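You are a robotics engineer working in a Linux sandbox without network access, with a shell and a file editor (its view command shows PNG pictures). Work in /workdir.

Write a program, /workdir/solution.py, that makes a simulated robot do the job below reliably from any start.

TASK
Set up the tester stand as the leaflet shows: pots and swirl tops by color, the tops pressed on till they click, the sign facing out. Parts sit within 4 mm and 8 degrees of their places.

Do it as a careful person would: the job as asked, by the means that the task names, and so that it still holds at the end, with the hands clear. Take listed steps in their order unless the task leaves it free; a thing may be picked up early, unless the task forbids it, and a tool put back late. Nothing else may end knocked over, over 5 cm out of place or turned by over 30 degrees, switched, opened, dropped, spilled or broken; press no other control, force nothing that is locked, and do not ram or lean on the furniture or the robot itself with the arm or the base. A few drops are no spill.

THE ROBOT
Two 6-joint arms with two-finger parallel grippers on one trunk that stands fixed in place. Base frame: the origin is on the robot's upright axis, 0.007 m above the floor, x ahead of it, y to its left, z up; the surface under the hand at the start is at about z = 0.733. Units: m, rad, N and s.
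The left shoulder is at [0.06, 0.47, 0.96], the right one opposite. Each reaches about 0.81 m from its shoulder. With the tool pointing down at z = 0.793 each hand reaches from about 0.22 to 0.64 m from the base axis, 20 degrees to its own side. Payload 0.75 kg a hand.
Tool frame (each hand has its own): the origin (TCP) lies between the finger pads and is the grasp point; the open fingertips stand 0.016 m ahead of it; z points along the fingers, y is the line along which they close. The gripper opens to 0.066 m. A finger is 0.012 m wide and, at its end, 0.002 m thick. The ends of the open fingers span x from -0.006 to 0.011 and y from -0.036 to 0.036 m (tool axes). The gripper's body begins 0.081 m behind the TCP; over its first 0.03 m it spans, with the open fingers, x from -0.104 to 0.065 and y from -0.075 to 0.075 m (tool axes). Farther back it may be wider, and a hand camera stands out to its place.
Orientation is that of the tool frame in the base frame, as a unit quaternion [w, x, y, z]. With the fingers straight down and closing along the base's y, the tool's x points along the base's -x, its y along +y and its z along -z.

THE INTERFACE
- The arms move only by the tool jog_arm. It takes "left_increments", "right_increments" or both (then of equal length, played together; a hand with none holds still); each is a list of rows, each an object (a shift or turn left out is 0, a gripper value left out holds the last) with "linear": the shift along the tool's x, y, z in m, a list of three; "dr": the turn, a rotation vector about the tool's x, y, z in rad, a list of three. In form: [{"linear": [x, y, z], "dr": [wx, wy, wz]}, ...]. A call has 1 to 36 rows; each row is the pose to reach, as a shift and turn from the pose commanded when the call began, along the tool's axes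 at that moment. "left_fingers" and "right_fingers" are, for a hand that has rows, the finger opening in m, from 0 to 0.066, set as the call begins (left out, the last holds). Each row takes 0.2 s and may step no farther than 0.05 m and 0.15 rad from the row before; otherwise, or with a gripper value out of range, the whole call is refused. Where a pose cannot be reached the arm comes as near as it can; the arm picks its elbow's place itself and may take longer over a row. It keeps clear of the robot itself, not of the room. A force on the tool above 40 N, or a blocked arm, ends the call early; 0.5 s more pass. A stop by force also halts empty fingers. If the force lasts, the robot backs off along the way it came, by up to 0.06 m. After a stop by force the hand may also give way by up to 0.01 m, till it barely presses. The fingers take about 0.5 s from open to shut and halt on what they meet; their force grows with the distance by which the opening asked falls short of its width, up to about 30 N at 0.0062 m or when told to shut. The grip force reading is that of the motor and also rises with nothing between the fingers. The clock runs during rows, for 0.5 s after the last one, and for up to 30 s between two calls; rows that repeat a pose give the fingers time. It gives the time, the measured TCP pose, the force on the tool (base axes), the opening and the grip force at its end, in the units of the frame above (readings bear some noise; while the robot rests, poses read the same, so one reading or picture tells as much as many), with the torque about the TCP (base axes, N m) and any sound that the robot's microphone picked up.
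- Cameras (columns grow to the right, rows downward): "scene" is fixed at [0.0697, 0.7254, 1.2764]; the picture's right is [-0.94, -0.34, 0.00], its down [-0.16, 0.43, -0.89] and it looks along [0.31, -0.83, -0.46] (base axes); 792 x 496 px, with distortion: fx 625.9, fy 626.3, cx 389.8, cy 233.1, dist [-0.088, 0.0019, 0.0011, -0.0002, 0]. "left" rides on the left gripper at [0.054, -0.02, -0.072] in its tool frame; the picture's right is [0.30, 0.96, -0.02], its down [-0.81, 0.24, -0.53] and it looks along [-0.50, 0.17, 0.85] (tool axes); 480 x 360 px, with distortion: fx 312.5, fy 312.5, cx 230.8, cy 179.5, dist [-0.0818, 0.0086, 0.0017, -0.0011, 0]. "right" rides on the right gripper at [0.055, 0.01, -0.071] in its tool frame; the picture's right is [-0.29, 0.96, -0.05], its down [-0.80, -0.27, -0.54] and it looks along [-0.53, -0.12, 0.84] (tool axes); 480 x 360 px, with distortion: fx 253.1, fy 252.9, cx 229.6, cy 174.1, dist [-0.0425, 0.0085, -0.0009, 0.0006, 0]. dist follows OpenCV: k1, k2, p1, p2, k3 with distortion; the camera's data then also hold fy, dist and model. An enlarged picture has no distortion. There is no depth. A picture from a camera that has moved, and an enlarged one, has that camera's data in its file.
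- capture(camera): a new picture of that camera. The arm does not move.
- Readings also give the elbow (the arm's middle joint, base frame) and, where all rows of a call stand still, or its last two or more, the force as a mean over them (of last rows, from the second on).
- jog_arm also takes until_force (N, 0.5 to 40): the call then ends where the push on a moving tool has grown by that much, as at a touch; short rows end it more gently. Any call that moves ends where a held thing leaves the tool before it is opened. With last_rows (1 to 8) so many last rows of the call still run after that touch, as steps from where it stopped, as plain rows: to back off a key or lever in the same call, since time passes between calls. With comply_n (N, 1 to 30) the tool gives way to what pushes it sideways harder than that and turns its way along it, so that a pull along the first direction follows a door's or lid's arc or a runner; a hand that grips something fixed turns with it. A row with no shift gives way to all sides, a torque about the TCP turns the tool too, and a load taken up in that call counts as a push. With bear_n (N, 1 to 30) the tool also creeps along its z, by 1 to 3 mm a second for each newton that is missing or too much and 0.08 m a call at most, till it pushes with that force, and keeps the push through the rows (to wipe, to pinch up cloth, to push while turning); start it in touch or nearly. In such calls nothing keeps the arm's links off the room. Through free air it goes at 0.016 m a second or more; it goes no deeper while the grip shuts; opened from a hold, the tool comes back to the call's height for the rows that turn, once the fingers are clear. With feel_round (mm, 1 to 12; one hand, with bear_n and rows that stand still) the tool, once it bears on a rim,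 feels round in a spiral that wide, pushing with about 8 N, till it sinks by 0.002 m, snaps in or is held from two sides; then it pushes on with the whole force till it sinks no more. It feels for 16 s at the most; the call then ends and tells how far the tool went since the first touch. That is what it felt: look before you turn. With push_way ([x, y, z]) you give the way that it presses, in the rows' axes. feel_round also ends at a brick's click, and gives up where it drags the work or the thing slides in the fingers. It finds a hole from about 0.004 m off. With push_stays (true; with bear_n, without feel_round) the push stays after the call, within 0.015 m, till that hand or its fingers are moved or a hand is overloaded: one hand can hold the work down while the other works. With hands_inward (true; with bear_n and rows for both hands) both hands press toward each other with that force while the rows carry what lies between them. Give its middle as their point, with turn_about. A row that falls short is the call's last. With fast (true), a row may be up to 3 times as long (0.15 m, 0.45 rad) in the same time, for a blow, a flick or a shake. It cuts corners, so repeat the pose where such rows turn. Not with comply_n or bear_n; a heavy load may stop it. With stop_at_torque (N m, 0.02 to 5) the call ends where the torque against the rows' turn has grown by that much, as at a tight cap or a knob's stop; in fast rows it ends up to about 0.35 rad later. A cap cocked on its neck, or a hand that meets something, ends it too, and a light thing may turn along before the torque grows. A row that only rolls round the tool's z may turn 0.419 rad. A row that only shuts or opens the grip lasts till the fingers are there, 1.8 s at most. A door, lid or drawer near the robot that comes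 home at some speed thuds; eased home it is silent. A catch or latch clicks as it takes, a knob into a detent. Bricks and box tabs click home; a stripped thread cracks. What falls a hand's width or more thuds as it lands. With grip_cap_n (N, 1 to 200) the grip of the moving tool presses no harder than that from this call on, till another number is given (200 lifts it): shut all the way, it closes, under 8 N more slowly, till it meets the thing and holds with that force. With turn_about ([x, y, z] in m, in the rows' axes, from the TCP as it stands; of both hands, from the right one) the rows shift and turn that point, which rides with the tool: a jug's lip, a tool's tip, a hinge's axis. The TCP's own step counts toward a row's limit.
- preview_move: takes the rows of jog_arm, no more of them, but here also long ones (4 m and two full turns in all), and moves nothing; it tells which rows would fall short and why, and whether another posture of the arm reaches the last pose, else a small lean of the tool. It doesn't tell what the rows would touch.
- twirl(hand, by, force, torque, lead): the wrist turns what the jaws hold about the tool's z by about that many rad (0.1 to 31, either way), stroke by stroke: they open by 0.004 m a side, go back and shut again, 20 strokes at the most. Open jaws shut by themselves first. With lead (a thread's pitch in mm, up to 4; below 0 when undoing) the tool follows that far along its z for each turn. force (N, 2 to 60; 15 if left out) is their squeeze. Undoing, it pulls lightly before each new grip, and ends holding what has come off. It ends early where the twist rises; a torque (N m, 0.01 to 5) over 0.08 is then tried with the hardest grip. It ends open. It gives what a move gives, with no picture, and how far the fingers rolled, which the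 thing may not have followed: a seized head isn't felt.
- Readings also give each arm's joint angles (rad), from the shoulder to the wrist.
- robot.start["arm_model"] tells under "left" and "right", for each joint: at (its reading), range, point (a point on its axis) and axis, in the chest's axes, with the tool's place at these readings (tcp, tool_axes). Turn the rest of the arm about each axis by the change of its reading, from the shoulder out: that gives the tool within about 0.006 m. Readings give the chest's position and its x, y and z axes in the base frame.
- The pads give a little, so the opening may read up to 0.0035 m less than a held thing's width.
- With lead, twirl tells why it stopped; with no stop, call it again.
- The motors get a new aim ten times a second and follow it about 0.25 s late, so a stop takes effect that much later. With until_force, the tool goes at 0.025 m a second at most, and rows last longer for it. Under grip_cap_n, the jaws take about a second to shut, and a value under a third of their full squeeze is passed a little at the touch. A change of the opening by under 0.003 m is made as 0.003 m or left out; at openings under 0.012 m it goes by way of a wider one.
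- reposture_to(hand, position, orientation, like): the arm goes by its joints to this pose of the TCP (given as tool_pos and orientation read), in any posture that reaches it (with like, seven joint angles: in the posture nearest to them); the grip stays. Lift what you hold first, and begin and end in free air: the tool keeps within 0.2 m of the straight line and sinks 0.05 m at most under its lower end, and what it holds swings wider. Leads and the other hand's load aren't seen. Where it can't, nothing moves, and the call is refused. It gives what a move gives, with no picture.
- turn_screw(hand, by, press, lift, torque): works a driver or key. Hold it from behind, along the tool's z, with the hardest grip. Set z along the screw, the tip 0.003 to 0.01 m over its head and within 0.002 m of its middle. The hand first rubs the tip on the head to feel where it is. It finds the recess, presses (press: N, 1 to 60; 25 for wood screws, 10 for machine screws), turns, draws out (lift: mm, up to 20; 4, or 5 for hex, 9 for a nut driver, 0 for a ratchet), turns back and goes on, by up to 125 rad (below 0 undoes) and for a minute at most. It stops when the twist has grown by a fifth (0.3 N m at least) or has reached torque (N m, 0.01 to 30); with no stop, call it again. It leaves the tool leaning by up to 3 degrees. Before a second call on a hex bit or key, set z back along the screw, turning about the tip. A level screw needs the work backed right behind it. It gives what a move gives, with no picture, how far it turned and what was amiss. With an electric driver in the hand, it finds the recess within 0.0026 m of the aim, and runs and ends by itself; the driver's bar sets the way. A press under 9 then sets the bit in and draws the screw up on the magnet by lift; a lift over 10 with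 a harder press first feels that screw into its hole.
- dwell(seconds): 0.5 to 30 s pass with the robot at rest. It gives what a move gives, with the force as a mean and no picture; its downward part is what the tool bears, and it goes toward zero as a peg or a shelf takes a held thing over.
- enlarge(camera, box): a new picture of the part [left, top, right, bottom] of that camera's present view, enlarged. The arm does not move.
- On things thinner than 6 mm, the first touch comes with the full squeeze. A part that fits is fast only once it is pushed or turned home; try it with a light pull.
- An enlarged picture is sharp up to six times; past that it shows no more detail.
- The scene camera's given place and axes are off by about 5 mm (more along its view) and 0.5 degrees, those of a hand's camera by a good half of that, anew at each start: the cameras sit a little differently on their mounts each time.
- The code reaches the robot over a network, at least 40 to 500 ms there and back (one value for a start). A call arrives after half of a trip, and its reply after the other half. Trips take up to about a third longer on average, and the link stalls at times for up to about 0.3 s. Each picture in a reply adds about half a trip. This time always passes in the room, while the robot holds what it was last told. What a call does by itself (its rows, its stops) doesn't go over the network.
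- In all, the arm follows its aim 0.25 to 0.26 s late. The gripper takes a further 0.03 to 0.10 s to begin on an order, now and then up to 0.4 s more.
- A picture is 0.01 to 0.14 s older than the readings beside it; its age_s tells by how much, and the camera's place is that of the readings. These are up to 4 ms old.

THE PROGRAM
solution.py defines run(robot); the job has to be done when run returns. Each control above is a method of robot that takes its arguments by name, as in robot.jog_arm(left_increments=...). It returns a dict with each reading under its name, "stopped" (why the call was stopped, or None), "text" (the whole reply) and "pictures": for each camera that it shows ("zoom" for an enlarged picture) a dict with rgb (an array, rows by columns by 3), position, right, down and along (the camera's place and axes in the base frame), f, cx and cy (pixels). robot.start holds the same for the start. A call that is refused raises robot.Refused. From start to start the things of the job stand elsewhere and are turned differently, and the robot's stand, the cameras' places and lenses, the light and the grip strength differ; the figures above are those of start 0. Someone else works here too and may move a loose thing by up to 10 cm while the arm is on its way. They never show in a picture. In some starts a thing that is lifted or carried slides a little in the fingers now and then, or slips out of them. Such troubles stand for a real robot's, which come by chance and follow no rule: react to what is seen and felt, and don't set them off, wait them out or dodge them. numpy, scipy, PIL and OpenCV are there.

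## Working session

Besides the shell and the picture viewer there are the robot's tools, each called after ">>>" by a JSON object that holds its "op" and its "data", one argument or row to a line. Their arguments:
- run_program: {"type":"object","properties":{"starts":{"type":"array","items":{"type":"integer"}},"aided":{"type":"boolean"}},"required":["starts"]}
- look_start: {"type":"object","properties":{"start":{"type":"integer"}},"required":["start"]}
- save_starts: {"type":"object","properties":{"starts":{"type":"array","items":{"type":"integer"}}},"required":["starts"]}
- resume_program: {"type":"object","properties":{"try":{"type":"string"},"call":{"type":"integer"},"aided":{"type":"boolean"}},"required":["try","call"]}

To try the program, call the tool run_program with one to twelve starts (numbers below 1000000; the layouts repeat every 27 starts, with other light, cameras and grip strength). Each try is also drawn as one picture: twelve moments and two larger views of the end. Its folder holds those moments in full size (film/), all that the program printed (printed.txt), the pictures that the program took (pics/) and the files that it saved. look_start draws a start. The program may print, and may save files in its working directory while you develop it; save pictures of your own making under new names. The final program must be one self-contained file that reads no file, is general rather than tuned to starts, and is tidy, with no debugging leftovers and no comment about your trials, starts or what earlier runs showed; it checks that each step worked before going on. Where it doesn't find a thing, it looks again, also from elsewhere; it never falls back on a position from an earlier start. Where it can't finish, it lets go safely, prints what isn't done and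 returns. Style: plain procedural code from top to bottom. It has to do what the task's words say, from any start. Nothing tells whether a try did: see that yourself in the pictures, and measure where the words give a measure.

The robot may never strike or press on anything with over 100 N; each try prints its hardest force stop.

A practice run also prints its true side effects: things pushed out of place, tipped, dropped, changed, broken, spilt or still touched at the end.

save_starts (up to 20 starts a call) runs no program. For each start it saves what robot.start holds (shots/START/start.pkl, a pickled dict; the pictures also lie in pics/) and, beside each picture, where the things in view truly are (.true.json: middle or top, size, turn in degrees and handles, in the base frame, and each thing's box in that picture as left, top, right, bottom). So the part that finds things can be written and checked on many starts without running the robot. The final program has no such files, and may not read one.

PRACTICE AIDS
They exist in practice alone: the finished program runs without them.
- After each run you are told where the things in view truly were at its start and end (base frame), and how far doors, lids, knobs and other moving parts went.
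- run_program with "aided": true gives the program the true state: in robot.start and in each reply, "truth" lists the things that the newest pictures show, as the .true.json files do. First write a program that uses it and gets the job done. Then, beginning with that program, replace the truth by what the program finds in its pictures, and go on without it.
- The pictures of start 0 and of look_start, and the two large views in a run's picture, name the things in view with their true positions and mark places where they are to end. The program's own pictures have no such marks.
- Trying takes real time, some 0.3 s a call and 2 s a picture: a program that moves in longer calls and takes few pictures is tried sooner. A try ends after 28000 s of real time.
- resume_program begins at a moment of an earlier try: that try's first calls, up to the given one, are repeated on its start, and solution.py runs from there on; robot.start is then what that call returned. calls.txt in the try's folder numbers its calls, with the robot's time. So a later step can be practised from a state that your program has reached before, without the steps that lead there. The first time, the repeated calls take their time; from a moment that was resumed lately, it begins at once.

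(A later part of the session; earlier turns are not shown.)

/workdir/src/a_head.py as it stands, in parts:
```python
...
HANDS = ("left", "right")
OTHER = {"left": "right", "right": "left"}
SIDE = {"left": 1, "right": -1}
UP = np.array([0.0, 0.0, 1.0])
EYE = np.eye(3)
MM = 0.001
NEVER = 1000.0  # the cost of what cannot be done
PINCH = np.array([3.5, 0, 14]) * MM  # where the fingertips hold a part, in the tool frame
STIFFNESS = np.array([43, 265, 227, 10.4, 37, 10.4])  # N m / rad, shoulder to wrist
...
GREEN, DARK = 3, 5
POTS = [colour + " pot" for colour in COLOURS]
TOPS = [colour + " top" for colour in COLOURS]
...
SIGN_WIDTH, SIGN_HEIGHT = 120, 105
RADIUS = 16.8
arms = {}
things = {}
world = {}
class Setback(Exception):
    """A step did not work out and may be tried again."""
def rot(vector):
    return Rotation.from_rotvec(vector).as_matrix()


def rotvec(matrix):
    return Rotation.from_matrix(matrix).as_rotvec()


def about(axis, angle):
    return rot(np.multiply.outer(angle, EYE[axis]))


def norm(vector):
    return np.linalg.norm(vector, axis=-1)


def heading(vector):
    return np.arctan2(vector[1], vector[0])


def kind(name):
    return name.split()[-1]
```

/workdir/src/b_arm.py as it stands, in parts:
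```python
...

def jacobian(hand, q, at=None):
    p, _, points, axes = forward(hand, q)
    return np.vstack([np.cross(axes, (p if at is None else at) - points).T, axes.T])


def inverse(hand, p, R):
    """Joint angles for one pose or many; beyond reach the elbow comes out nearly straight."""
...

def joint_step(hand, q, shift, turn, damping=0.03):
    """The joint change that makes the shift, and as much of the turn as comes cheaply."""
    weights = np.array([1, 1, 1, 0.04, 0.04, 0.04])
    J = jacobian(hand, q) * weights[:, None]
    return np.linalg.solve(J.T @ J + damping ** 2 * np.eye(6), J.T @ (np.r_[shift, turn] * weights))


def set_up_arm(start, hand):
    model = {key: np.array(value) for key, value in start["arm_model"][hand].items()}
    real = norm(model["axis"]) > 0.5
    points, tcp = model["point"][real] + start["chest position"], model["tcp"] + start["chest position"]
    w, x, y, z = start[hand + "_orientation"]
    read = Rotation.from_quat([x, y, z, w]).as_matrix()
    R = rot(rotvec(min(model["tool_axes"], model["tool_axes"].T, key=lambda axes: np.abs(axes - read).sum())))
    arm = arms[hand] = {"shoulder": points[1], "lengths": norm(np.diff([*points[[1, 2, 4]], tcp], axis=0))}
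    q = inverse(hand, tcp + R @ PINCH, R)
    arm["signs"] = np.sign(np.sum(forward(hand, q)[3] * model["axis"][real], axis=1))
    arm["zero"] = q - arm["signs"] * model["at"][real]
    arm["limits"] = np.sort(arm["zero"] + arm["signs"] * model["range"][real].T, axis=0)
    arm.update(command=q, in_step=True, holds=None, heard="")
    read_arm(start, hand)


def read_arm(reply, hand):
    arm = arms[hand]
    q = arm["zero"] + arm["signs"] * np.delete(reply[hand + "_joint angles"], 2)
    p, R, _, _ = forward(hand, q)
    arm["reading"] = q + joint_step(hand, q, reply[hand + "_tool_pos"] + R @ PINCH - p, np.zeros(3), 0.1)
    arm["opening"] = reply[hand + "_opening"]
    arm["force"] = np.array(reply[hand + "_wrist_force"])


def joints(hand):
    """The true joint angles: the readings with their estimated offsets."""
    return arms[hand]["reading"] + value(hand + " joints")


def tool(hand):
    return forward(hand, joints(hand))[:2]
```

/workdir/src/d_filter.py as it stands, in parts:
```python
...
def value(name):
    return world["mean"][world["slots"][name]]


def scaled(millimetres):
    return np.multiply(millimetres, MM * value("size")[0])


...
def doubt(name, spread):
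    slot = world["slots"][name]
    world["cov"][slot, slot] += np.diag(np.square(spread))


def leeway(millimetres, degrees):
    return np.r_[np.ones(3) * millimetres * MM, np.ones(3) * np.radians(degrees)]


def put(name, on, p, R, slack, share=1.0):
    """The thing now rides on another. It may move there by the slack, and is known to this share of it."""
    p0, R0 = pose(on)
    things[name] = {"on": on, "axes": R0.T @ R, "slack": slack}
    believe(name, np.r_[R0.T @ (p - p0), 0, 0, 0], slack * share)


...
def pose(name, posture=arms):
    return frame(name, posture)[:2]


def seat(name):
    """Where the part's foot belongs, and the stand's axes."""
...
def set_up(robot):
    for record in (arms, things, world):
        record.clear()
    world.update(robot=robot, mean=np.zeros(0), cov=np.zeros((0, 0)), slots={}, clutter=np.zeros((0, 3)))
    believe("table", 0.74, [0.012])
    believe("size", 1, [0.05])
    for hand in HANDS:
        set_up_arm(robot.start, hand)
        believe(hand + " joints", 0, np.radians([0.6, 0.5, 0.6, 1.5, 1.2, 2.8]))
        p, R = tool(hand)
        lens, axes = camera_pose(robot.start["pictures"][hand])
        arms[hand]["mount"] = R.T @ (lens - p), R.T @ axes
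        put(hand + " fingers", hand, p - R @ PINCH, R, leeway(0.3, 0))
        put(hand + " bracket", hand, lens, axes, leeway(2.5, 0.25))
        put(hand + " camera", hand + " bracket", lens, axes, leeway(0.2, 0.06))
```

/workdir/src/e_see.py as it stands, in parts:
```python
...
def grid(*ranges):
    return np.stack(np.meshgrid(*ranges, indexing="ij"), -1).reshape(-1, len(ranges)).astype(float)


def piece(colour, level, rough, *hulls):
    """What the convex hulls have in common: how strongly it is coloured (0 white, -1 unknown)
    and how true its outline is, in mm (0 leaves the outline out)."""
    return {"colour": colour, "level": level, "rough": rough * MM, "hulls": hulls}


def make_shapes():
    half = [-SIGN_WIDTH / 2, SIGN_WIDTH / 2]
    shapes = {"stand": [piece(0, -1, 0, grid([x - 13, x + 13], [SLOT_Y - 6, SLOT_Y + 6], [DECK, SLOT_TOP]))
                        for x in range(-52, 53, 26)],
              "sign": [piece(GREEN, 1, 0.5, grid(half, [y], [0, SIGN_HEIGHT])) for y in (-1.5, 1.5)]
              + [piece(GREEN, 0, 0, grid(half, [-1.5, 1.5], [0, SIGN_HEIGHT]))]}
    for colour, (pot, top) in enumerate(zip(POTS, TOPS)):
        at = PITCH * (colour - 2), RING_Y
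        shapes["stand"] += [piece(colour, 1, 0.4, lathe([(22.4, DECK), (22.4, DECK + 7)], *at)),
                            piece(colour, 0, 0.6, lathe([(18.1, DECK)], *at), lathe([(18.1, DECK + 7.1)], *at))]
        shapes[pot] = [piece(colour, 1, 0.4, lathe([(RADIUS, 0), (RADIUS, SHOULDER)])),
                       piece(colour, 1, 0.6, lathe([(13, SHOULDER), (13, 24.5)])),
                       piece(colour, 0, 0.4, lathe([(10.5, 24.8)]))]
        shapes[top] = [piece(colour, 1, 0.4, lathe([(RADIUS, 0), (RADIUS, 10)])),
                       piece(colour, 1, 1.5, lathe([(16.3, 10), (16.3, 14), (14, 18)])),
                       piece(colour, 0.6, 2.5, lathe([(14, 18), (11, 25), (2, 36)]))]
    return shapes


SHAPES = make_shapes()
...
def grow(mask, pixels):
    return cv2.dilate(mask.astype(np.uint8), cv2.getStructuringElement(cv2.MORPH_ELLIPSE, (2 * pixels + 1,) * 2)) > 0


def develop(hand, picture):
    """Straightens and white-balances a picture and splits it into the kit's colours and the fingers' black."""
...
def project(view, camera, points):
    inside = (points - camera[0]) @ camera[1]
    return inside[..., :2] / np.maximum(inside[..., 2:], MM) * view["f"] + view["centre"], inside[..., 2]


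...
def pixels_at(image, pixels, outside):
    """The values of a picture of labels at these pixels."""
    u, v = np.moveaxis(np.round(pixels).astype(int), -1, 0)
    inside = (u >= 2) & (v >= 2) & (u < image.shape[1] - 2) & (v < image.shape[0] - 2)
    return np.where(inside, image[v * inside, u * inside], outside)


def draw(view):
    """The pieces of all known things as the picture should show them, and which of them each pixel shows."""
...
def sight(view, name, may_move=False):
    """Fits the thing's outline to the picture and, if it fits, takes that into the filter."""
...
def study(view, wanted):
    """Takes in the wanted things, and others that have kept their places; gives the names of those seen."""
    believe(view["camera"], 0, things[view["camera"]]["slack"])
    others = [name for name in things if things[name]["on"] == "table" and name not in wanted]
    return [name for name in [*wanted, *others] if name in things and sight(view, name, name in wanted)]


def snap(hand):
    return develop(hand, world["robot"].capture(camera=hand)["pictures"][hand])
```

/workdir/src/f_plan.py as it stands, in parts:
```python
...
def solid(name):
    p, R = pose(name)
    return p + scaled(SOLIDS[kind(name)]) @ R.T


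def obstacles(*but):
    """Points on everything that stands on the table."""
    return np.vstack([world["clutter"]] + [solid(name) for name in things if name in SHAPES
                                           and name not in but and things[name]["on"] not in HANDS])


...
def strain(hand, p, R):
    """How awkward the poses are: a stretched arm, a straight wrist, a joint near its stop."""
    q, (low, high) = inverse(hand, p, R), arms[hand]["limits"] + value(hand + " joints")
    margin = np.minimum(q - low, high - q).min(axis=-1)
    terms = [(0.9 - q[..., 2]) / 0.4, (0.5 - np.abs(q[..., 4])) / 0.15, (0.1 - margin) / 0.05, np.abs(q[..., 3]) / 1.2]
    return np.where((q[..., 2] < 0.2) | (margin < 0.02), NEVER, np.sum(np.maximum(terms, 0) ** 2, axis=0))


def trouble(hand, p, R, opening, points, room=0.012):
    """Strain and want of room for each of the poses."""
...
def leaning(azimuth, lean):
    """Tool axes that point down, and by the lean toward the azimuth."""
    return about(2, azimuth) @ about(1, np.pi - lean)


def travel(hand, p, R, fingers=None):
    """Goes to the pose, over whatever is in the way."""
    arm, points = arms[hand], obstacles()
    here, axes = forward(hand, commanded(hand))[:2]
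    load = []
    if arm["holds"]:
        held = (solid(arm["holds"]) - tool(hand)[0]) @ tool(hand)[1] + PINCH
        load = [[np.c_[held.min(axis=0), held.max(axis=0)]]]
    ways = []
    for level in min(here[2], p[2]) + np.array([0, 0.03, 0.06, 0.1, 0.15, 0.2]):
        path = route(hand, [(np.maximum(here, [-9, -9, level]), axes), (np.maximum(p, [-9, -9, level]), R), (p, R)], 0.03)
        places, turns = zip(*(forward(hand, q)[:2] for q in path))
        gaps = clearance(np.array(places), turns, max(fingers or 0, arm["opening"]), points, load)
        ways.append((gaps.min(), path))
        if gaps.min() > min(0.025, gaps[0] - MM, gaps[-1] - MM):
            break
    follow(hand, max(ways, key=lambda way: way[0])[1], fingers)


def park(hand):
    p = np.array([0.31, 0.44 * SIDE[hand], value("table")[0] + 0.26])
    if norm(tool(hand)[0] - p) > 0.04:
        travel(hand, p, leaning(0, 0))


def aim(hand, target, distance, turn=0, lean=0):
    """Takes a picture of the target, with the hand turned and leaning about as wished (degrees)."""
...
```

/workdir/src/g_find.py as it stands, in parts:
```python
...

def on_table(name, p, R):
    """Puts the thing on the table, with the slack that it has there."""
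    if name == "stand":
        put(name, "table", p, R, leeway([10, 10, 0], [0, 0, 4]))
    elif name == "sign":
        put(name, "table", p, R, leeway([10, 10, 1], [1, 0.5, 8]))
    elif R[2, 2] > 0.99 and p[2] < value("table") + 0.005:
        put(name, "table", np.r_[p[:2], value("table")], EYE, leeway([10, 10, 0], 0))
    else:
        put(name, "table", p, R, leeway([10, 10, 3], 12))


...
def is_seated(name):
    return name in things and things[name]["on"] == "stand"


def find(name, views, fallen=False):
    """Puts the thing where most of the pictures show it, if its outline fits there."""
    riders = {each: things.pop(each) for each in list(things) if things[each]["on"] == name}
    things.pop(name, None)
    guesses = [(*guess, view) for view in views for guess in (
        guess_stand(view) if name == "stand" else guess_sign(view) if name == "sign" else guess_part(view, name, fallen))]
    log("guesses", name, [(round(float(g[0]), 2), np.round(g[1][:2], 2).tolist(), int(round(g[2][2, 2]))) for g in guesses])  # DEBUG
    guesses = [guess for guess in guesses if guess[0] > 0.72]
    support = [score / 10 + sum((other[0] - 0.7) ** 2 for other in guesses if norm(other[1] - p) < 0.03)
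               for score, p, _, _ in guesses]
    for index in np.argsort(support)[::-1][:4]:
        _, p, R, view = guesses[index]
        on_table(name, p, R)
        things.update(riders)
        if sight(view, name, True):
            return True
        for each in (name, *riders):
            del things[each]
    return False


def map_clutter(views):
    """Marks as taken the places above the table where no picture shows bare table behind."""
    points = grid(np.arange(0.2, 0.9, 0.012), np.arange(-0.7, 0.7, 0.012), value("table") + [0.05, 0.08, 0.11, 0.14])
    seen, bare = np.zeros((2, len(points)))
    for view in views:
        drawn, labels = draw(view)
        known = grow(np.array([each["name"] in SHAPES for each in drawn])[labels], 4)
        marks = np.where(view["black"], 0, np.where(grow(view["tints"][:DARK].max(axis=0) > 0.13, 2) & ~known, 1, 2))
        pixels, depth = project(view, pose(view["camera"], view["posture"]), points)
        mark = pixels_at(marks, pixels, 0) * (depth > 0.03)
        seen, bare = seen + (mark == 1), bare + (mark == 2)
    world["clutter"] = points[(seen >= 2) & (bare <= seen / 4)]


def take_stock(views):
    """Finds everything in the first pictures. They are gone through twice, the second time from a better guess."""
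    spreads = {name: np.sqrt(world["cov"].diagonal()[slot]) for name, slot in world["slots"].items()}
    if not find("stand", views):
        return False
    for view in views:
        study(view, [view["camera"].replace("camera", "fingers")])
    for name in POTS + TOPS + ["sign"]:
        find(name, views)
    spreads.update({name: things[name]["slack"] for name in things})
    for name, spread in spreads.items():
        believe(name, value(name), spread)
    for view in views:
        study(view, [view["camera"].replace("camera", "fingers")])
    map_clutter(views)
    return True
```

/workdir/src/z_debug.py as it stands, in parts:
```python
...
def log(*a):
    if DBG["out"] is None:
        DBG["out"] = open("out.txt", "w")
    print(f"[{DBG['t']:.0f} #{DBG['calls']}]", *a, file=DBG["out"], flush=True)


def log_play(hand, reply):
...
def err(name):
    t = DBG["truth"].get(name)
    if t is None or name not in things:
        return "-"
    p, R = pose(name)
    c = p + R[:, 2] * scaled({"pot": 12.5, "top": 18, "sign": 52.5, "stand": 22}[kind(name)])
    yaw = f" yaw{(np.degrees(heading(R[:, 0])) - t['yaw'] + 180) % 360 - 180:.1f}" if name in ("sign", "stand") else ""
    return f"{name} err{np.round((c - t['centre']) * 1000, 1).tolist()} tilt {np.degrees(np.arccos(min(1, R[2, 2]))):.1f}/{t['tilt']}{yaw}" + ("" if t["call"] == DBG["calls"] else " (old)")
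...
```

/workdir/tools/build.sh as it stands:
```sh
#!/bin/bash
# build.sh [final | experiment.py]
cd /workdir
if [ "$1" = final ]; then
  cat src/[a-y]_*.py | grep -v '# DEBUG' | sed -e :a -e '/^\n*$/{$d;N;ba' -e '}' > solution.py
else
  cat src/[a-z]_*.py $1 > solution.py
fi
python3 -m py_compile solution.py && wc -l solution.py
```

View /workdir/tmp/m.png

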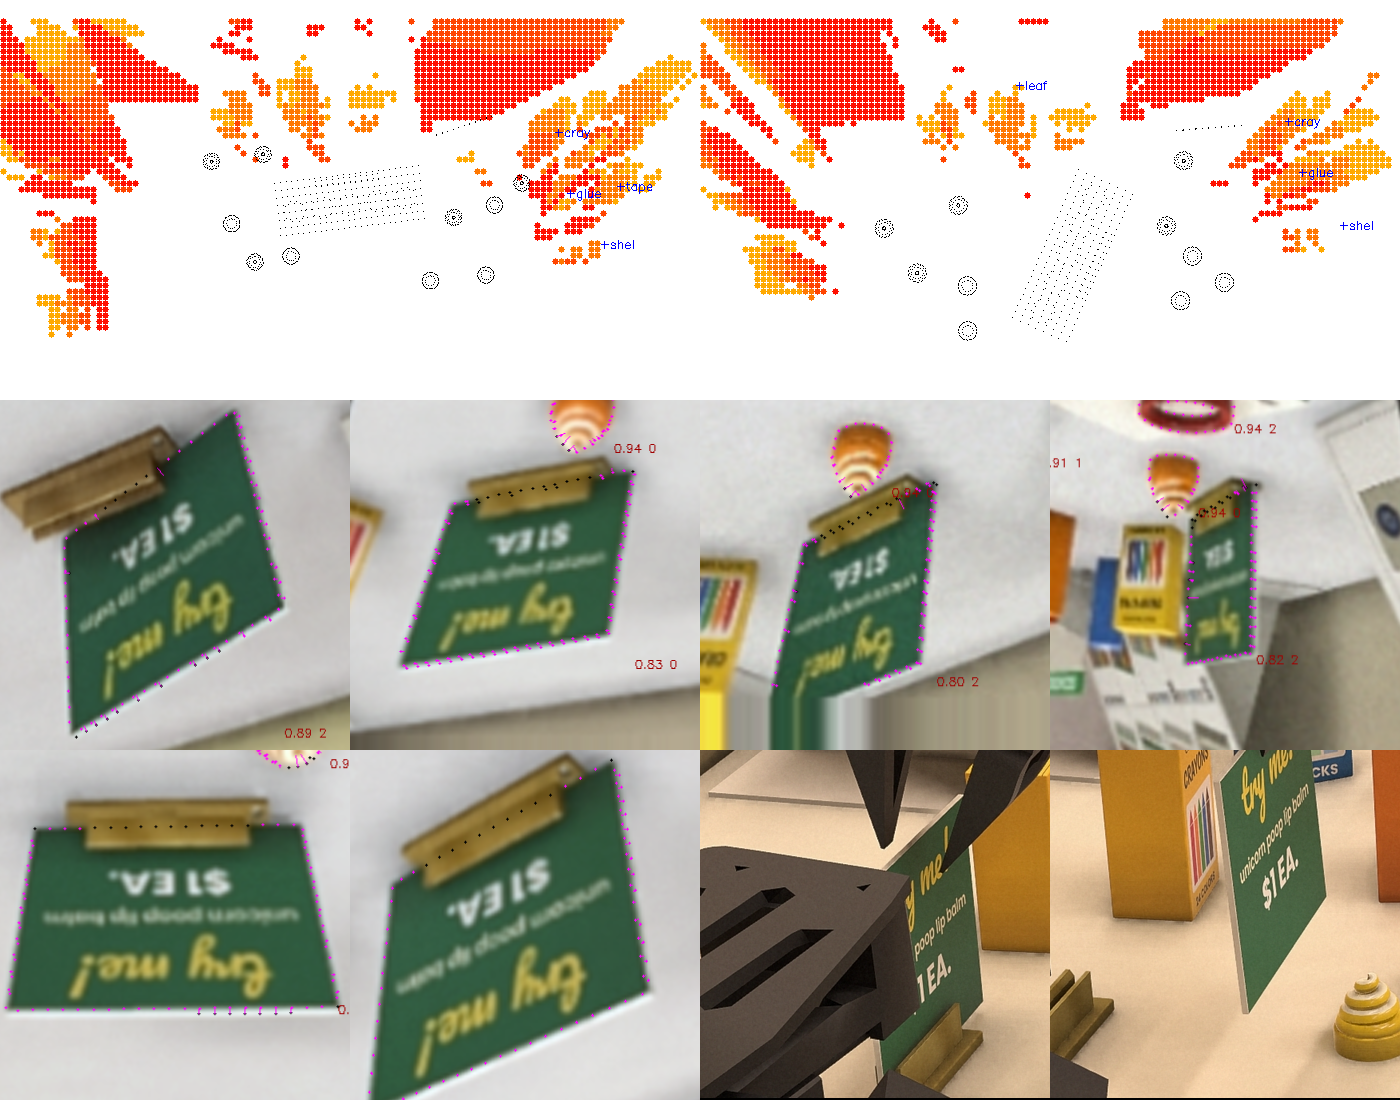

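```bash
cd /workdir && python3 - <<'EOF'
s=open('src/e_see.py').read()
s=s.replace('''              "sign": [piece(GREEN, 1, 0.5, grid(half, [y], [0, SIGN_HEIGHT])) for y in (-1.5, 1.5)]
              + [piece(GREEN, 0, 0, grid(half, [-1.5, 1.5], [0, SIGN_HEIGHT]))]}''','''              "sign": [piece(GREEN, 1, 0.5, grid([-SIGN_WIDTH / 2, SIGN_WIDTH / 2], [-1.6], [0, SIGN_HEIGHT]))]}''').replace('    half = [-SIGN_WIDTH / 2, SIGN_WIDTH / 2]\n','')
open('src/e_see.py','w').write(s)
s=open('src/d_filter.py').read()
s=s.replace('''def put(name, on, p, R, slack, share=1.0):
    """The thing now rides on another. It may move there by the slack, and is known to this share of it."""''','''def put(name, on, p, R, slack, spread=None):
    """The thing now rides on another. It is known to within the spread, and may get moved by the slack."""''').replace('slack * share)','slack if spread is None else spread)')
open('src/d_filter.py','w').write(s)
s=open('src/b_arm.py').read().replace('in_step=True, holds','in_step=False, holds')
open('src/b_arm.py','w').write(s)
s=open('src/g_find.py').read()
a=s.index('def map_clutter'); b=s.index('def take_stock')
s=s[:a]+'''def map_clutter(views):
    """Other coloured things: columns on the table through which hardly any picture shows white."""
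    points = grid(np.arange(0.2, 0.9, 0.01), np.arange(-0.7, 0.7, 0.01), value("table") + np.linspace(0.01, 0.13, 7))
    seen, bare = np.zeros((2, len(points)))
    for view in views:
        drawn, labels = draw(view)
        known = grow(np.array([each["name"] in SHAPES for each in drawn])[labels], 4)
        strange = cv2.morphologyEx(np.uint8((view["tints"][:DARK].max(axis=0) > 0.15) & ~known), cv2.MORPH_CLOSE, np.ones((11, 11)))
        pixels, depth = project(view, pose(view["camera"], view["posture"]), points)
        marks = pixels_at(np.where(view["black"], 0, 2 - strange), pixels, 0) * (depth > 0.03)
        seen, bare = seen + (marks == 1), bare + (marks == 2)
    taken = np.logical_and.accumulate(((seen >= 2) & (bare < seen / 4)).reshape(-1, 7), axis=1)
    world["clutter"] = points[taken.ravel()]


'''+s[b:]
s+='''def sweep(shift=0):
    """Pictures of the whole table by each hand in turn."""
    views = []
    for hand in HANDS:
        park(OTHER[hand])
        for x, y, distance, turn, lean in ((0.58, 0.33, 0.42, 0, 0), (0.55, 0.22, 0.36, 50, 0), (0.34, 0.28, 0.4, 20, -20),
                                           (0.45, 0, 0.38, 0, -10), (0.47, 0.05, 0.3, -40, 20), (0.47, 0, 0.3, 40, 10)):
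            target = np.r_[x + shift, (y + shift) * SIDE[hand], value("table")]
            views.append(aim(hand, target, distance, turn * SIDE[hand], lean))
    return views


def nearer_hand(p):
    return min(HANDS, key=lambda hand: norm(p - arms[hand]["shoulder"]) + bool(arms[hand]["holds"]))


def lose(name):
    """Notes that the thing has to be looked for."""
    world["lost"][name] = pose(name)[0]
    if name != "stand":
        del things[name]


def search(name):
    """Looks round the place where the thing was last, and then all over the table."""
    last, views = np.r_[world["lost"][name][:2], value("table")], []
    hand, found = nearer_hand(last), False
    world["searches"].append(name)
    if world["searches"].count(name) % 3:
        park(OTHER[hand])
        views = [aim(hand, last, 0.3, turn, -5) for turn in (-30, 30)]
        found = find(name, views, True)
    if not found:
        views += sweep(0.02 * (len(world["searches"]) % 3 - 1))
        if not find(name, views, True):
            raise Setback(f"the {name} is nowhere to be seen")
    for view in views:
        study(view, [name])
    del world["lost"][name]
    log("found", err(name))  # DEBUG


def look(hand, *names):
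    """Takes a picture from where the hand is; the named things must be in it."""
    view, held = snap(hand), [arms[hand]["holds"]] * (arms[hand]["holds"] in POTS + TOPS)
    for name in held:
        doubt(name, leeway([0.4, 0.1, 0.4], [0.3, 1, 0.3]))
    seen = study(view, [*names, *held])
    log("look", *[f"{err(n)} {n in seen} {view['notes'][n]['score']:.2f} chi{view['notes'][n].get('chi', -1):.0f};" for n in [*names, *held]])  # DEBUG
    for name in names:
        if name not in seen:
            lose(name)
            raise Setback(f"the {name} is not where it was")


'''
s=s.replace('''    riders = {each: things.pop(each) for each in list(things) if things[each]["on"] == name}
    things.pop(name, None)
''','''    family = {each: things.pop(each) for each in list(things) if name in (each, things[each]["on"])}
''').replace('''        on_table(name, p, R)
        things.update(riders)
        if sight(view, name, True):
            return True
        for each in (name, *riders):
            del things[each]
    return False
''','''        on_table(name, p, R)
        if sight(view, name, True):
            return True
        if name not in family:
            del things[name]
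    return False
''').replace('''    guesses = [guess for guess in guesses if guess[0] > 0.72]
''','''    things.update(family)
    guesses = [guess for guess in guesses if guess[0] > (0.7 if name == "sign" else 0.76)]
''')
open('src/g_find.py','w').write(s)
s=open('src/d_filter.py').read()
s=s.replace('slots={}, clutter=np.zeros((0, 3)))','slots={}, clutter=np.zeros((0, 3)),\n                 lost={}, searches=[], pulls=0)')
open('src/d_filter.py','w').write(s)
s=open('src/b_arm.py').read()
s=s.replace('''def jacobian(hand, q, at=None):
    p, _, points, axes = forward(hand, q)
    return np.vstack([np.cross(axes, (p if at is None else at) - points).T, axes.T])''','''def jacobian(hand, q, offset=(0, 0, 0)):
    p, R, points, axes = forward(hand, q)
    return np.vstack([np.cross(axes, p + R @ offset - points).T, axes.T])''').replace('def joint_step(hand, q, shift, turn, damping=0.03):','def joint_step(hand, q, shift, turn, damping=0.03, offset=(0, 0, 0)):').replace('J = jacobian(hand, q) * w','J = jacobian(hand, q, offset) * w')
a=s.index('def set_up_arm'); b=s.index('def read_arm')
open('src/b_arm.py','w').write(s)
s=open('src/f_plan.py').read()
s=s.replace('here, axes = forward(hand, commanded(hand))[:2]','here, axes = tool(hand)').replace('np.abs(q[..., 3]) / 1.2]','np.abs(q[..., 3]) / 1.2,\n             np.abs(q[..., 5]) / 3]')
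open('src/f_plan.py','w').write(s)
EOF
cat > src/c_move.py <<'EOF'
# ---------------------------------------------------------------- motion

def play(hand, path, fingers=None):
    """Commands a list of true joint angles, one a row."""
    arm = arms[hand]
    low, high = arm["limits"] + [[0.002, 0.002, 0.25, 0.002, 0.002, 0.002], [-0.002] * 6]
    for first in range(0, len(path), 36):
        rows = np.clip(path[first:first + 36] - value(hand + " joints"), low, high)
        p0, R0, _, _ = forward(hand, arm["command"])
        order = {hand + "_increments": [
            {"linear": (R0.T @ (p - R @ PINCH - p0) + PINCH).tolist(), "dr": rotvec(R0.T @ R).tolist()}
            for p, R, _, _ in (forward(hand, q) for q in rows)]}
        if fingers is not None:
            order[hand + "_fingers"] = float(fingers)
        reply = world["robot"].jog_arm(**order)
        for each in HANDS:
            read_arm(reply, each)
        arm["command"] = rows[-1]
        arm["heard"] += str(reply.get("heard") or "")
        log_play(hand, reply)  # DEBUG
        if reply["stopped"]:
            arm.update(command=arm["reading"], in_step=False)
            raise Setback(f"the {hand} arm was stopped: {reply['stopped']}")


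def fall_in_step(hand):
    """Rows count from the last command, which a stop shifts; this sets it anew. The hand must be in free air."""
    arm = arms[hand]
    q = np.clip(arm["reading"], *(arm["limits"] + [[0.02], [-0.02]]))
    p, R, _, _ = forward(hand, q)
    reply = world["robot"].reposture_to(
        hand=hand, position=(p - R @ PINCH).tolist(), orientation=np.roll(Rotation.from_matrix(R).as_quat(), 1).tolist(),
        like=np.insert((q - arm["zero"]) * arm["signs"], 2, 0).tolist())
    read_arm(reply, hand)
    arm.update(command=q, in_step=True)
    log_play(hand, reply)  # DEBUG


def commanded(hand):
    return arms[hand]["command"] + value(hand + " joints")


def grip(hand, opening):
    play(hand, [commanded(hand)] * 4, opening)


def usual_lag(hand, q):
    """How far the command must lead each joint against friction, as its angle falls (row 0) and grows (row 1)."""
    reach = norm((forward(hand, q)[2][4] - arms[hand]["shoulder"])[:2])
    return np.array([[-4, -max(5, 60 * (reach - 0.2)), -9, -3, -6, -5], [4, 6, 4, 3, 2, 5]]) / 1000


def lead(lag, way):
    return lag.mean(axis=0) + np.clip(way, -1, 1) * (lag[1] - lag[0]) / 2


def line(hand, q0, q1, step):
    """Joint angles from q0 to q1 with the pinch point on a straight line."""
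    p0, p1 = forward(hand, q0)[0], forward(hand, q1)[0]
    fine = []
    for share in np.linspace(0, 1, 3 + int(np.abs(q1 - q0).max() / 0.08)):
        q = q0 + share * (q1 - q0)
        R = forward(hand, q)[1]
        for _ in range(2):
            p, now, _, _ = forward(hand, q)
            q = q + joint_step(hand, q, p0 + share * (p1 - p0) - p, rotvec(R @ now.T))
        fine.append(q)
    places, axes = zip(*(forward(hand, q)[:2] for q in fine))
    turns = [norm(rotvec(a.T @ b)) for a, b in zip(axes, axes[1:])]
    rows = np.r_[0, np.cumsum(np.max([norm(np.diff(places, axis=0)) / step, np.array(turns) / 0.1,
                                      np.abs(np.diff(fine, axis=0)).max(axis=1) / 0.16], axis=0))]
    marks = np.linspace(0, rows[-1], int(rows[-1] + 1.99))[1:]
    return list(np.array([np.interp(marks, rows, column) for column in np.array(fine).T]).T)


def route(hand, poses, step):
    path = [joints(hand)]
    for p, R in poses:
        path += line(hand, path[-1], inverse(hand, p, R), step)
    return path


def steps(hand, path, size):
    """The path from the last command on, with rows put in so that none turns the tool or a joint too far."""
    rows = [commanded(hand)]
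    for q in path:
        (p0, R0, _, _), (p1, R1, _, _) = forward(hand, rows[-1]), forward(hand, q)
        length = max(norm(rotvec(R0.T @ R1)), np.abs(q - rows[-1]).max() * 0.7, norm(p1 - p0) * 3)
        rows += list(np.linspace(rows[-1], q, int(length / size) + 2)[1:])
    return rows[1:]


def follow(hand, path, fingers=None):
    path = [q + lead(usual_lag(hand, q), (q - last) / 0.003) for last, q in zip(path, path[1:] or path)]
    play(hand, steps(hand, path + path[-1:] * 2, 0.135), fingers)
    arms[hand]["lag"] = usual_lag(hand, joints(hand))


def move(hand, p, R, step=0.012):
    follow(hand, route(hand, [(p, R)], step))


def rise(hand, height):
    p, R = tool(hand)
    move(hand, p + height * UP, R)


def servo(hand, p, R, across=MM, height=1.5 * MM, tries=12, sink=12 * MM, marks=np.zeros((1, 3))):
    """Steps toward the pose till the marks, which ride on the tool, are in place, and sinks only while they are
    roughly in line. What a step falls short by is learnt for the next."""
    lag = arms[hand]["lag"]
    for count in range(tries + 1):
        q, (here, axes) = joints(hand), tool(hand)
        errors = p - here + marks @ (R - axes).T
        error, aside = errors.mean(axis=0), norm(errors[:, :2]).max()
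        there = aside < across and abs(error[2]) < height
        if there or count == tries or norm(arms[hand]["force"]) > 22:
            log(f"servo {'ok' if there else 'FAILED'} {count} {np.round(error * 1000, 1)} turn {np.round(np.degrees(rotvec(R @ axes.T)), 1)} F {arms[hand]['force']}")  # DEBUG
            return there
        error[2] = max(error[2], -sink, min(0, error[2] + 2 * (aside - across - MM)))
        step = joint_step(hand, q, error, rotvec(R @ axes.T), 0.02, marks.mean(axis=0))
        way = np.clip(step / 0.002, -1, 1)
        play(hand, steps(hand, [q + step + lead(lag, way)], 0.025))
        lag += np.clip(step - (joints(hand) - q), -0.012, 0.012) * (0.35 + 0.2 * np.array([-way, way]))


def bear(hand, q, force):
    """Leans on what the hand touches at the joint angles q with this force, through the joints' springs."""
    torque = jacobian(hand, q)[:3].T @ force
    play(hand, steps(hand, [q + torque / STIFFNESS + lead(usual_lag(hand, q), torque)], 0.02))


EOF
cat > src/h_parts.py <<'EOF'
# ---------------------------------------------------------------- pots and tops

GRIP_HEIGHT = {"pot": 15.5, "top": 7.5}
LEANS = np.radians([-135, -90, -45, -35, 0, 10, 20, 28, 36, 45, 55, 90, 135])  # between the tool and the part's axis
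HANDLING = 4  # the cost of taking a thing up once more


def gape():
    """The opening that passes a pot or a top."""
    return scaled(2 * RADIUS) + 0.012


def grasp(hand, name, foot, axes, lean):
    """The least troublesome way to hold the part at this pose with this lean: cost, pinch point, tool axes."""
    p = foot + scaled(GRIP_HEIGHT[kind(name)]) * axes[:, 2]
    R = (about(2, heading(axes[:, 2])) @ about(1, np.arccos(np.clip(axes[2, 2], -1, 1)))
         @ leaning(np.arange(24) * np.pi / 12, lean))
    R = R[(np.abs(R[:, 2, 1]) < 0.2) & (R[:, 2, 2] < -0.5)]
    if not len(R):
        return NEVER, p, EYE
    points = obstacles(name)
    points = points[(norm((points - p)[:, :2]) > scaled(25)) | (points[:, 2] > p[2] + scaled(1))]
    cost = trouble(hand, p, R, gape(), points) + 2 * (R[:, 2, 2] + 1)
    return cost.min(), p, R[cost.argmin()]


def free_spots(name):
    """Clear places on the table, between the things that were found on it."""
    spots = grid(np.arange(0.2, 0.7, 0.03), np.arange(-0.33, 0.34, 0.03), value("table"))
    spots = spots[[cv2.pointPolygonTest(world["field"], tuple(spot[:2].tolist()), False) > 0 for spot in spots]]
    room = np.minimum(norm(spots[:, None, :2] - obstacles(name)[:, :2]).min(axis=1), 0.08)
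    chosen = []
    for index in np.argsort(0.1 * np.abs(spots[:, 1]) - room):
        if room[index] > 0.045 and all(norm(spots[index] - spot) > 0.05 for spot in chosen):
            chosen.append(spots[index])
    return chosen[:30]


def plan(name):
    """The hand and lean to take the part with, and where to set it down: None for its seat, or a pose on the
    table from which it can go on, in the other hand or the right way up."""
    holds = list(itertools.product(HANDS, LEANS))
    places = [pose(name), seat(name)]
    costs = [[grasp(hand, name, *place, lean)[0] for hand, lean in holds] for place in places]
    holder = things[name]["on"]
    if holder in HANDS:
        nearest = LEANS[np.abs(LEANS - lean_in(holder)).argmin()]
        costs[0] = [0 if hold == (holder, nearest) else NEVER for hold in holds]
    if np.add(*costs).min() > np.min(costs, axis=1).sum() + HANDLING:
        for spot in free_spots(name):
            places.append((spot, EYE))
            if places[0][1][2, 2] < 0.7:
                lying = about(2, heading(spot - arms[nearer_hand(spot)]["shoulder"])) @ about(1, -np.pi / 2)
                places.append((spot + scaled(RADIUS * UP - 13 * lying[:, 2]), lying))
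        costs += [[grasp(hand, name, *place, lean)[0] for hand, lean in holds] for place in places[2:]]
    costs = np.array(costs)
    hops = (costs[:, None] + costs).min(axis=2) + HANDLING
    to_go = np.where(np.arange(len(places)) == 1, 0, NEVER)
    for _ in range(3):
        to_go = np.minimum(to_go, (hops + to_go).min(axis=1))
    goal = 1 + np.argmin((hops[0] + to_go)[1:])
    log("plan", name, holds[np.argmin(costs[0] + costs[goal])], goal, places[goal][0], costs[[0, goal], np.argmin(costs[0] + costs[goal])], to_go[0])  # DEBUG
    if to_go[0] >= NEVER:
        raise Setback(f"there is no way to bring the {name} to its place")
    return *holds[np.argmin(costs[0] + costs[goal])], places[goal] if goal > 1 else None


def in_hand(hand):
    """The held thing's foot and axes, seen from the pinch point in the tool's axes."""
    (p, R), (foot, axes) = tool(hand), pose(arms[hand]["holds"])
    return R.T @ (foot - p), R.T @ axes


def lean_in(hand):
    axis = in_hand(hand)[1][:, 2]
    return np.arctan2(-axis[0], -axis[2])


def has_hold(hand, name):
    opening = arms[hand]["opening"]
    return 0.8 * MM < opening < 12 * MM if name == "sign" else abs(opening - scaled(2 * RADIUS) + 2 * MM) < 6 * MM


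def pick(hand, name, lean):
    park(OTHER[hand])
    _, p, R = grasp(hand, name, *pose(name), lean)
    travel(hand, p + 0.042 * UP, R, gape())
    for height, tolerance in ((0.018, 2 * MM), (0, 1.2 * MM)):
        look(hand, name)
        planned, p = p, pose(name)[0] + scaled(GRIP_HEIGHT[kind(name)]) * pose(name)[1][:, 2]
        if norm(p - planned) > 0.008:
            raise Setback(f"the {name} has been moved")
        servo(hand, p + height * UP, R, tolerance, tolerance + height / 6)
    if norm(tool(hand)[0] - p) > 0.004:
        raise Setback(f"the fingers did not get round the {name}")
    grip(hand, 0)
    if not has_hold(hand, name):
        lose(name)
        raise Setback(f"the fingers missed the {name}")
    (p, R), (foot, axes) = tool(hand), pose(name)
    off_centre = (foot + scaled(GRIP_HEIGHT[kind(name)]) * axes[:, 2] - p) @ R[:, 1]
    put(name, hand, foot - off_centre * R[:, 1], axes, leeway([4, 0.5, 4], [3, 12, 3]), leeway([0.7, 0.4, 0.7], 1.5))
    arms[hand]["holds"] = name
    rise(hand, 0.04)
    look(hand)


def carrying(hand, foot, axes, R):
    """The tool pose, near the axes R, that holds the part at this foot and along these axes' z."""
    offset, held = in_hand(hand)
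    R = rot(np.cross(R @ held[:, 2], axes[:, 2])) @ R
    return foot - R @ offset, R


def hover(hand, foot, axes):
    """Brings the held part a little over this pose; gives the tool's axes."""
    cost, _, R = grasp(hand, arms[hand]["holds"], foot, axes, lean_in(hand))
    if cost >= NEVER:
        raise Setback(f"the {arms[hand]['holds']} can't be set down as it is held")
    p, R = carrying(hand, foot, axes, R)
    travel(hand, p + 0.03 * UP, R)
    return R


def let_go(hand, opening):
    bear(hand, joints(hand), 0 * UP)
    grip(hand, opening)
    arms[hand]["holds"] = None


def step_back(hand):
    p, R = tool(hand)
    follow(hand, route(hand, [(p + 0.03 * UP, R), (p + 0.04 * UP - 0.025 * R[:, 2], R)], 0.012))


def set_aside(hand, name, foot, axes):
    R = hover(hand, foot, axes)
    look(hand)
    p, R = carrying(hand, foot, axes, R)
    servo(hand, p + MM * UP, R, 4 * MM, tries=6)
    on_table(name, *pose(name))
    let_go(hand, gape())
    step_back(hand)
    look(hand, name)


def press(hand, p, R):
    """Pushes straight down, harder and harder, till the top clicks."""
    arm, sideways = arms[hand], np.zeros(3)
    for force in range(6, 40, 3):
        if clicked(hand) or norm(arm["force"]) > 32:
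            break
        here, axes = tool(hand)
        step = joint_step(hand, joints(hand), (p - here) * [1, 1, 0], rotvec(R @ axes.T))
        bear(hand, joints(hand) + step, sideways - force * UP)
        sideways += arm["force"] * [0.5, 0.5, 0]
        log("press", force, np.round((tool(hand)[0] - p) * 1000, 1), arm["force"])  # DEBUG


def clicked(hand):
    return "snap" in arms[hand]["heard"] or "click" in arms[hand]["heard"]


def in_place(name):
    (p, R), (foot, axes) = pose(name), seat(name)
    return norm(p - foot) < 3.5 * MM and R[2, 2] > np.cos(np.radians(7)) and (name != "sign" or R[:, 1] @ axes[:, 1] > 0.99)


def on_stand(name):
    put(name, "stand", *seat(name), leeway(3, 6), leeway([0.7, 0.7, 0.4], 0.7))


def set_in(hand, name):
    """Sets a pot into its ring, or presses a top on to its pot."""
    below = [name.replace("top", "pot")] * (name in TOPS)
    R = hover(hand, *seat(name))
    look(hand, "stand", *below)
    foot, axes = seat(name)
    for pot in below:
        foot[:2] = pose(pot)[0][:2]
    p, level = carrying(hand, foot, axes, R)
    if norm((p - tool(hand)[0])[:2]) > 0.012 or norm(rotvec(level @ R.T)) > 0.12:
        raise Setback(f"the {name} or the stand has shifted")
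    arms[hand]["heard"] = ""
    servo(hand, p + (0.007 if below else 0.0105) * UP, level, 0.8 * MM)
    servo(hand, p + 0.002 * UP, level, 2.5 * MM, tries=4, sink=5 * MM)
    doubt("stand", leeway([0.3, 0.3, 0], [0, 0, 0.1]))
    if below:
        press(hand, p, level)
    if not (clicked(hand) if below else tool(hand)[0][2] < p[2] + 0.005):
        raise Setback(f"the {name} did not go home")
    on_stand(name)
    let_go(hand, gape() - 0.002)
    step_back(hand)
    look(hand, "stand", name)
    if not in_place(name):
        on_table(name, *pose(name))
        raise Setback(f"the {name} does not sit right")


def advance_part(name):
    """Moves the part once, to its seat or to a place on the way."""
    hand, lean, aside = plan(name)
    if not arms[hand]["holds"]:
        pick(hand, name, lean)
        if abs(lean_in(hand) - lean) > 0.1:
            aside = plan(name)[2]
    if aside:
        set_aside(hand, name, *aside)
    else:
        set_in(hand, name)


EOF
cat > src/k_run.py <<'EOF'
# ---------------------------------------------------------------- the job

def recover():
    """After a setback: notes what the hands have lost and brings them into free air."""
    for hand, arm in arms.items():
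        if arm["holds"] and not has_hold(hand, arm["holds"]):
            lose(arm["holds"])
            arm["holds"] = None
        if tool(hand)[0][2] < value("table") + 0.16:
            bear(hand, joints(hand), 0 * UP)
            if not arm["holds"] and arm["opening"] < gape() - 0.003:
                grip(hand, min(gape(), arm["opening"] + 0.02))
            rise(hand, 0.04)
        if not arm["in_step"]:
            fall_in_step(hand)


def work_on(name):
    """Goes on with this part till it sits, or till too much has gone wrong."""
    shaken = False
    for _ in range(10):
        try:
            if shaken:
                recover()
            for lost in ("stand", name):
                if lost in world["lost"]:
                    search(lost)
            if is_seated(name):
                return True
            shaken = False
            advance_part(name)
        except (Setback, world["robot"].Refused) as setback:
            print(f"{name}: {setback}")
            log("SETBACK", name, setback)  # DEBUG
            shaken = True
    return is_seated(name)


def run(robot):
    set_up(robot)
    views = [develop(hand, robot.start["pictures"][hand]) for hand in HANDS]
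    recover()
    views += sweep()
    take_stock(views)
    log("stock", value("table"), value("size"), *[err(n) for n in ("stand", "sign")], [n for n in POTS + TOPS if n not in things])  # DEBUG
    world["lost"] = {name: pose("stand")[0] for name in SHAPES if name not in things}
    world["field"] = cv2.convexHull(np.float32(np.vstack([solid(name) for name in SHAPES if name in things])[:, :2]))
    for name in POTS + TOPS:
        if not work_on(name):
            break
    for hand in HANDS:
        park(hand)


EOF
tools/build.sh
```

```text
1252 solution.py
```

>>> {"op": "run_program", "data": {
  "starts": [0,4,6],
  "aided": true
}}

```text
start 0: the program crashed; ended at 270 s after 222 calls; force stops 0; side effects: try top is still touched; picture: runs/010_start0/film.png
truly, at the start (base frame, m): tester stand middle [0.409, 0.028, 0.754], turned -96.0 degrees; red tester pot middle [0.623, 0.268, 0.745], turned 57.0 degrees; orange tester pot middle [0.504, 0.277, 0.745], turned 157.0 degrees; yellow tester pot middle [0.236, 0.118, 0.745], turned 159.0 degrees; green tester pot middle [0.451, 0.25, 0.745], turned -105.0 degrees; blue tester pot middle [0.535, 0.201, 0.745], turned -68.0 degrees; tester sign middle [0.685, -0.217, 0.788], turned -80.0 degrees; red swirl top middle [0.518, -0.119, 0.75], turned -99.0 degrees; orange swirl top middle [0.602, -0.092, 0.75], turned 158.0 degrees; yellow swirl top middle [0.557, -0.254, 0.75], turned -119.0 degrees; green swirl top middle [0.548, -0.317, 0.75], turned 118.0 degrees; blue swirl top middle [0.445, -0.151, 0.75], turned -28.0 degrees; shelf divider middle [0.464, -0.429, 0.764], turned -85.0 degrees; shelf divider middle [0.497, -0.458, 0.764], turned -77.0 degrees; glue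 stick pack middle [0.612, -0.425, 0.778], turned -68.0 degrees; shelf divider middle [0.507, -0.513, 0.764], turned -81.0 degrees
truly, at the end (base frame, m): tester stand middle [0.409, 0.028, 0.754], turned -96.0 degrees; red tester pot middle [0.412, 0.138, 0.769], turned 27.0 degrees; orange tester pot middle [0.407, 0.084, 0.769], turned 142.0 degrees; yellow tester pot middle [0.401, 0.029, 0.769], turned 174.0 degrees; green tester pot middle [0.395, -0.026, 0.769], turned -135.0 degrees; blue tester pot middle [0.39, -0.081, 0.769], turned -98.0 degrees; tester sign middle [0.685, -0.217, 0.788], turned -80.0 degrees; red swirl top middle [0.41, 0.135, 0.81], turned -144.0 degrees; orange swirl top middle [0.602, -0.092, 0.75], turned 158.0 degrees; yellow swirl top middle [0.557, -0.254, 0.75], turned -119.0 degrees; green swirl top middle [0.548, -0.317, 0.75], turned 118.0 degrees; blue swirl top middle [0.445, -0.151, 0.75], turned -28.0 degrees; leaflet middle [0.766, 0.053, 0.857], turned -82.0 degrees
red top: the red pot is not where it was
Traceback (most recent call last):
  File "solution.py", line 1198, in run
    if not work_on(name):
           ~~~~~~~^^^^^^
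  File "solution.py", line 1180, in work_on
    advance_part(name)
    ~~~~~~~~~~~~^^^^^^
  File "solution.py", line 1147, in advance_part
    set_in(hand, name)
    ~~~~~~^^^^^^^^^^^^
  File "solution.py", line 1113, in set_in
    look(hand, "stand", *below)
    ~~~~^^^^^^^^^^^^^^^^^^^^^^^
  File "solution.py", line 930, in look
    log("look", *[f"{err(n)} {n in seen} {view['notes'][n]['score']:.2f} chi{view['notes'][n].get('chi', -1):.0f};" for n in [*names, *held]])  # DEBUG
                                          ~~~~~~~~~~~~~^^^
KeyError: 'red pot'

start 4: the program crashed; ended at 334 s after 232 calls; force stops 0; side effects: try top is still touched; picture: runs/010_start4/film.png
truly, at the start (base frame, m): tester stand middle [0.533, -0.005, 0.77], turned -84.0 degrees; red tester pot middle [0.382, -0.276, 0.761], turned 53.0 degrees; orange tester pot middle [0.491, 0.231, 0.761], turned -104.0 degrees; yellow tester pot middle [0.371, -0.165, 0.761], turned 83.0 degrees; green tester pot middle [0.424, 0.113, 0.761], turned -129.0 degrees; blue tester pot middle [0.521, -0.295, 0.761], turned -90.0 degrees; tester sign middle [0.681, -0.236, 0.805], turned -72.0 degrees; red swirl top middle [0.497, -0.213, 0.766], turned -59.0 degrees; orange swirl top middle [0.629, 0.166, 0.766], turned 66.0 degrees; yellow swirl top middle [0.616, 0.27, 0.766], turned 101.0 degrees; green swirl top middle [0.565, -0.35, 0.766], turned 20.0 degrees; blue swirl top middle [0.413, 0.185, 0.766], turned -73.0 degrees; shelf divider middle [0.445, -0.457, 0.779], turned -91.0 degrees; glue stick pack middle [0.546, -0.43, 0.793], turned -78.0 degrees; shelf divider middle [0.444, -0.499, 0.779], turned -91.0 degrees; crayon box middle [0.667, -0.406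, 0.795], turned -81.0 degrees
truly, at the end (base frame, m): tester stand middle [0.533, -0.005, 0.77], turned -84.0 degrees; red tester pot middle [0.513, 0.105, 0.786], turned 102.0 degrees; orange tester pot middle [0.519, 0.049, 0.786], turned -106.0 degrees; yellow tester pot middle [0.525, -0.006, 0.786], turned -9.0 degrees; green tester pot middle [0.532, -0.063, 0.786], turned -115.0 degrees; blue tester pot middle [0.537, -0.118, 0.786], turned -75.0 degrees; tester sign middle [0.681, -0.236, 0.805], turned -72.0 degrees; red swirl top middle [0.513, 0.107, 0.833], turned -13.0 degrees; orange swirl top middle [0.629, 0.166, 0.766], turned 66.0 degrees; yellow swirl top middle [0.616, 0.27, 0.766], turned 101.0 degrees; green swirl top middle [0.565, -0.35, 0.766], turned 20.0 degrees; blue swirl top middle [0.413, 0.185, 0.766], turned -73.0 degrees; leaflet middle [0.79, 0.078, 0.888], turned -88.0 degrees; shelf divider middle [0.445, -0.457, 0.779], turned -91.0 degrees; shelf divider middle [0.444, -0.499, 0.779], turned -91.0 degrees; shelf divider middle [0.443, -0.541, 0.779], turned -91.0 degrees
solution.py:485: RuntimeWarning: overflow encountered in multiply
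  cv2.fillConvexPoly(labels, np.int32(np.round(polygon * 8)), label, shift=3)
solution.py:485: RuntimeWarning: invalid value encountered in cast
  cv2.fillConvexPoly(labels, np.int32(np.round(polygon * 8)), label, shift=3)
red top: the red pot is not where it was
Traceback (most recent call last):
  File "solution.py", line 1198, in run
    if not work_on(name):
           ~~~~~~~^^^^^^
  File "solution.py", line 1180, in work_on
    advance_part(name)
    ~~~~~~~~~~~~^^^^^^
  File "solution.py", line 1147, in advance_part
    set_in(hand, name)
    ~~~~~~^^^^^^^^^^^^
  File "solution.py", line 1113, in set_in
    look(hand, "stand", *below)
    ~~~~^^^^^^^^^^^^^^^^^^^^^^^
  File "solution.py", line 930, in look
    log("look", *[f"{err(n)} {n in seen} {view['notes'][n]['score']:.2f} chi{view['notes'][n].get('chi', -1):.0f};" for n in [*names, *held]])  # DEBUG
                                          ~~~~~~~~~~~~~^^^
KeyError: 'red pot'

start 6: the program crashed; ended at 348 s after 226 calls; force stops 0; side effects: try top is still touched; picture: runs/010_start6/film.png
truly, at the start (base frame, m): tester stand middle [0.429, -0.045, 0.768], turned 156.0 degrees; red tester pot middle [0.429, -0.284, 0.757], turned 11.0 degrees; orange tester pot middle [0.376, -0.348, 0.757], turned 116.0 degrees; yellow tester pot middle [0.369, 0.166, 0.757], turned 129.0 degrees; green tester pot middle [0.279, 0.164, 0.757], turned -112.0 degrees; blue tester pot middle [0.339, -0.261, 0.757], turned 87.0 degrees; tester sign middle [0.685, -0.317, 0.807], turned -86.0 degrees; red swirl top middle [0.395, 0.265, 0.763], turned 8.0 degrees; orange swirl top middle [0.619, -0.267, 0.763], turned 87.0 degrees; yellow swirl top middle [0.483, 0.331, 0.763], turned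 137.0 degrees; green swirl top middle [0.489, -0.232, 0.763], turned -163.0 degrees; blue swirl top middle [0.53, 0.183, 0.763], turned 90.0 degrees
truly, at the end (base frame, m): tester stand middle [0.429, -0.045, 0.768], turned 156.0 degrees; red tester pot middle [0.547, -0.088, 0.786], turned 54.0 degrees; orange tester pot middle [0.489, -0.063, 0.786], turned 176.0 degrees; yellow tester pot middle [0.433, -0.037, 0.786], turned 69.0 degrees; green tester pot middle [0.375, -0.011, 0.786], turned -142.0 degrees; blue tester pot middle [0.318, 0.015, 0.786], turned 68.0 degrees; tester sign middle [0.685, -0.317, 0.807], turned -86.0 degrees; red swirl top middle [0.547, -0.088, 0.813], turned -7.0 degrees; orange swirl top middle [0.486, -0.065, 0.834], turned 102.0 degrees; yellow swirl top middle [0.483, 0.331, 0.763], turned 137.0 degrees; green swirl top middle [0.489, -0.232, 0.763], turned -163.0 degrees; blue swirl top middle [0.53, 0.183, 0.763], turned 90.0 degrees; leaflet middle [0.761, 0.072, 0.879], turned -92.0 degrees; glue stick pack middle [0.588, -0.494, 0.786], turned -112.0 degrees
blue pot: the blue pot is not where it was
orange top: the orange pot is not where it was
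Traceback (most recent call last):
  File "solution.py", line 1198, in run
    if not work_on(name):
           ~~~~~~~^^^^^^
  File "solution.py", line 1180, in work_on
    advance_part(name)
    ~~~~~~~~~~~~^^^^^^
  File "solution.py", line 1147, in advance_part
    set_in(hand, name)
    ~~~~~~^^^^^^^^^^^^
  File "solution.py", line 1113, in set_in
    look(hand, "stand", *below)
    ~~~~^^^^^^^^^^^^^^^^^^^^^^^
  File "solution.py", line 930, in look
    log("look", *[f"{err(n)} {n in seen} {view['notes'][n]['score']:.2f} chi{view['notes'][n].get('chi', -1):.0f};" for n in [*names, *held]])  # DEBUG
                                          ~~~~~~~~~~~~~^^^
KeyError: 'orange pot'
```

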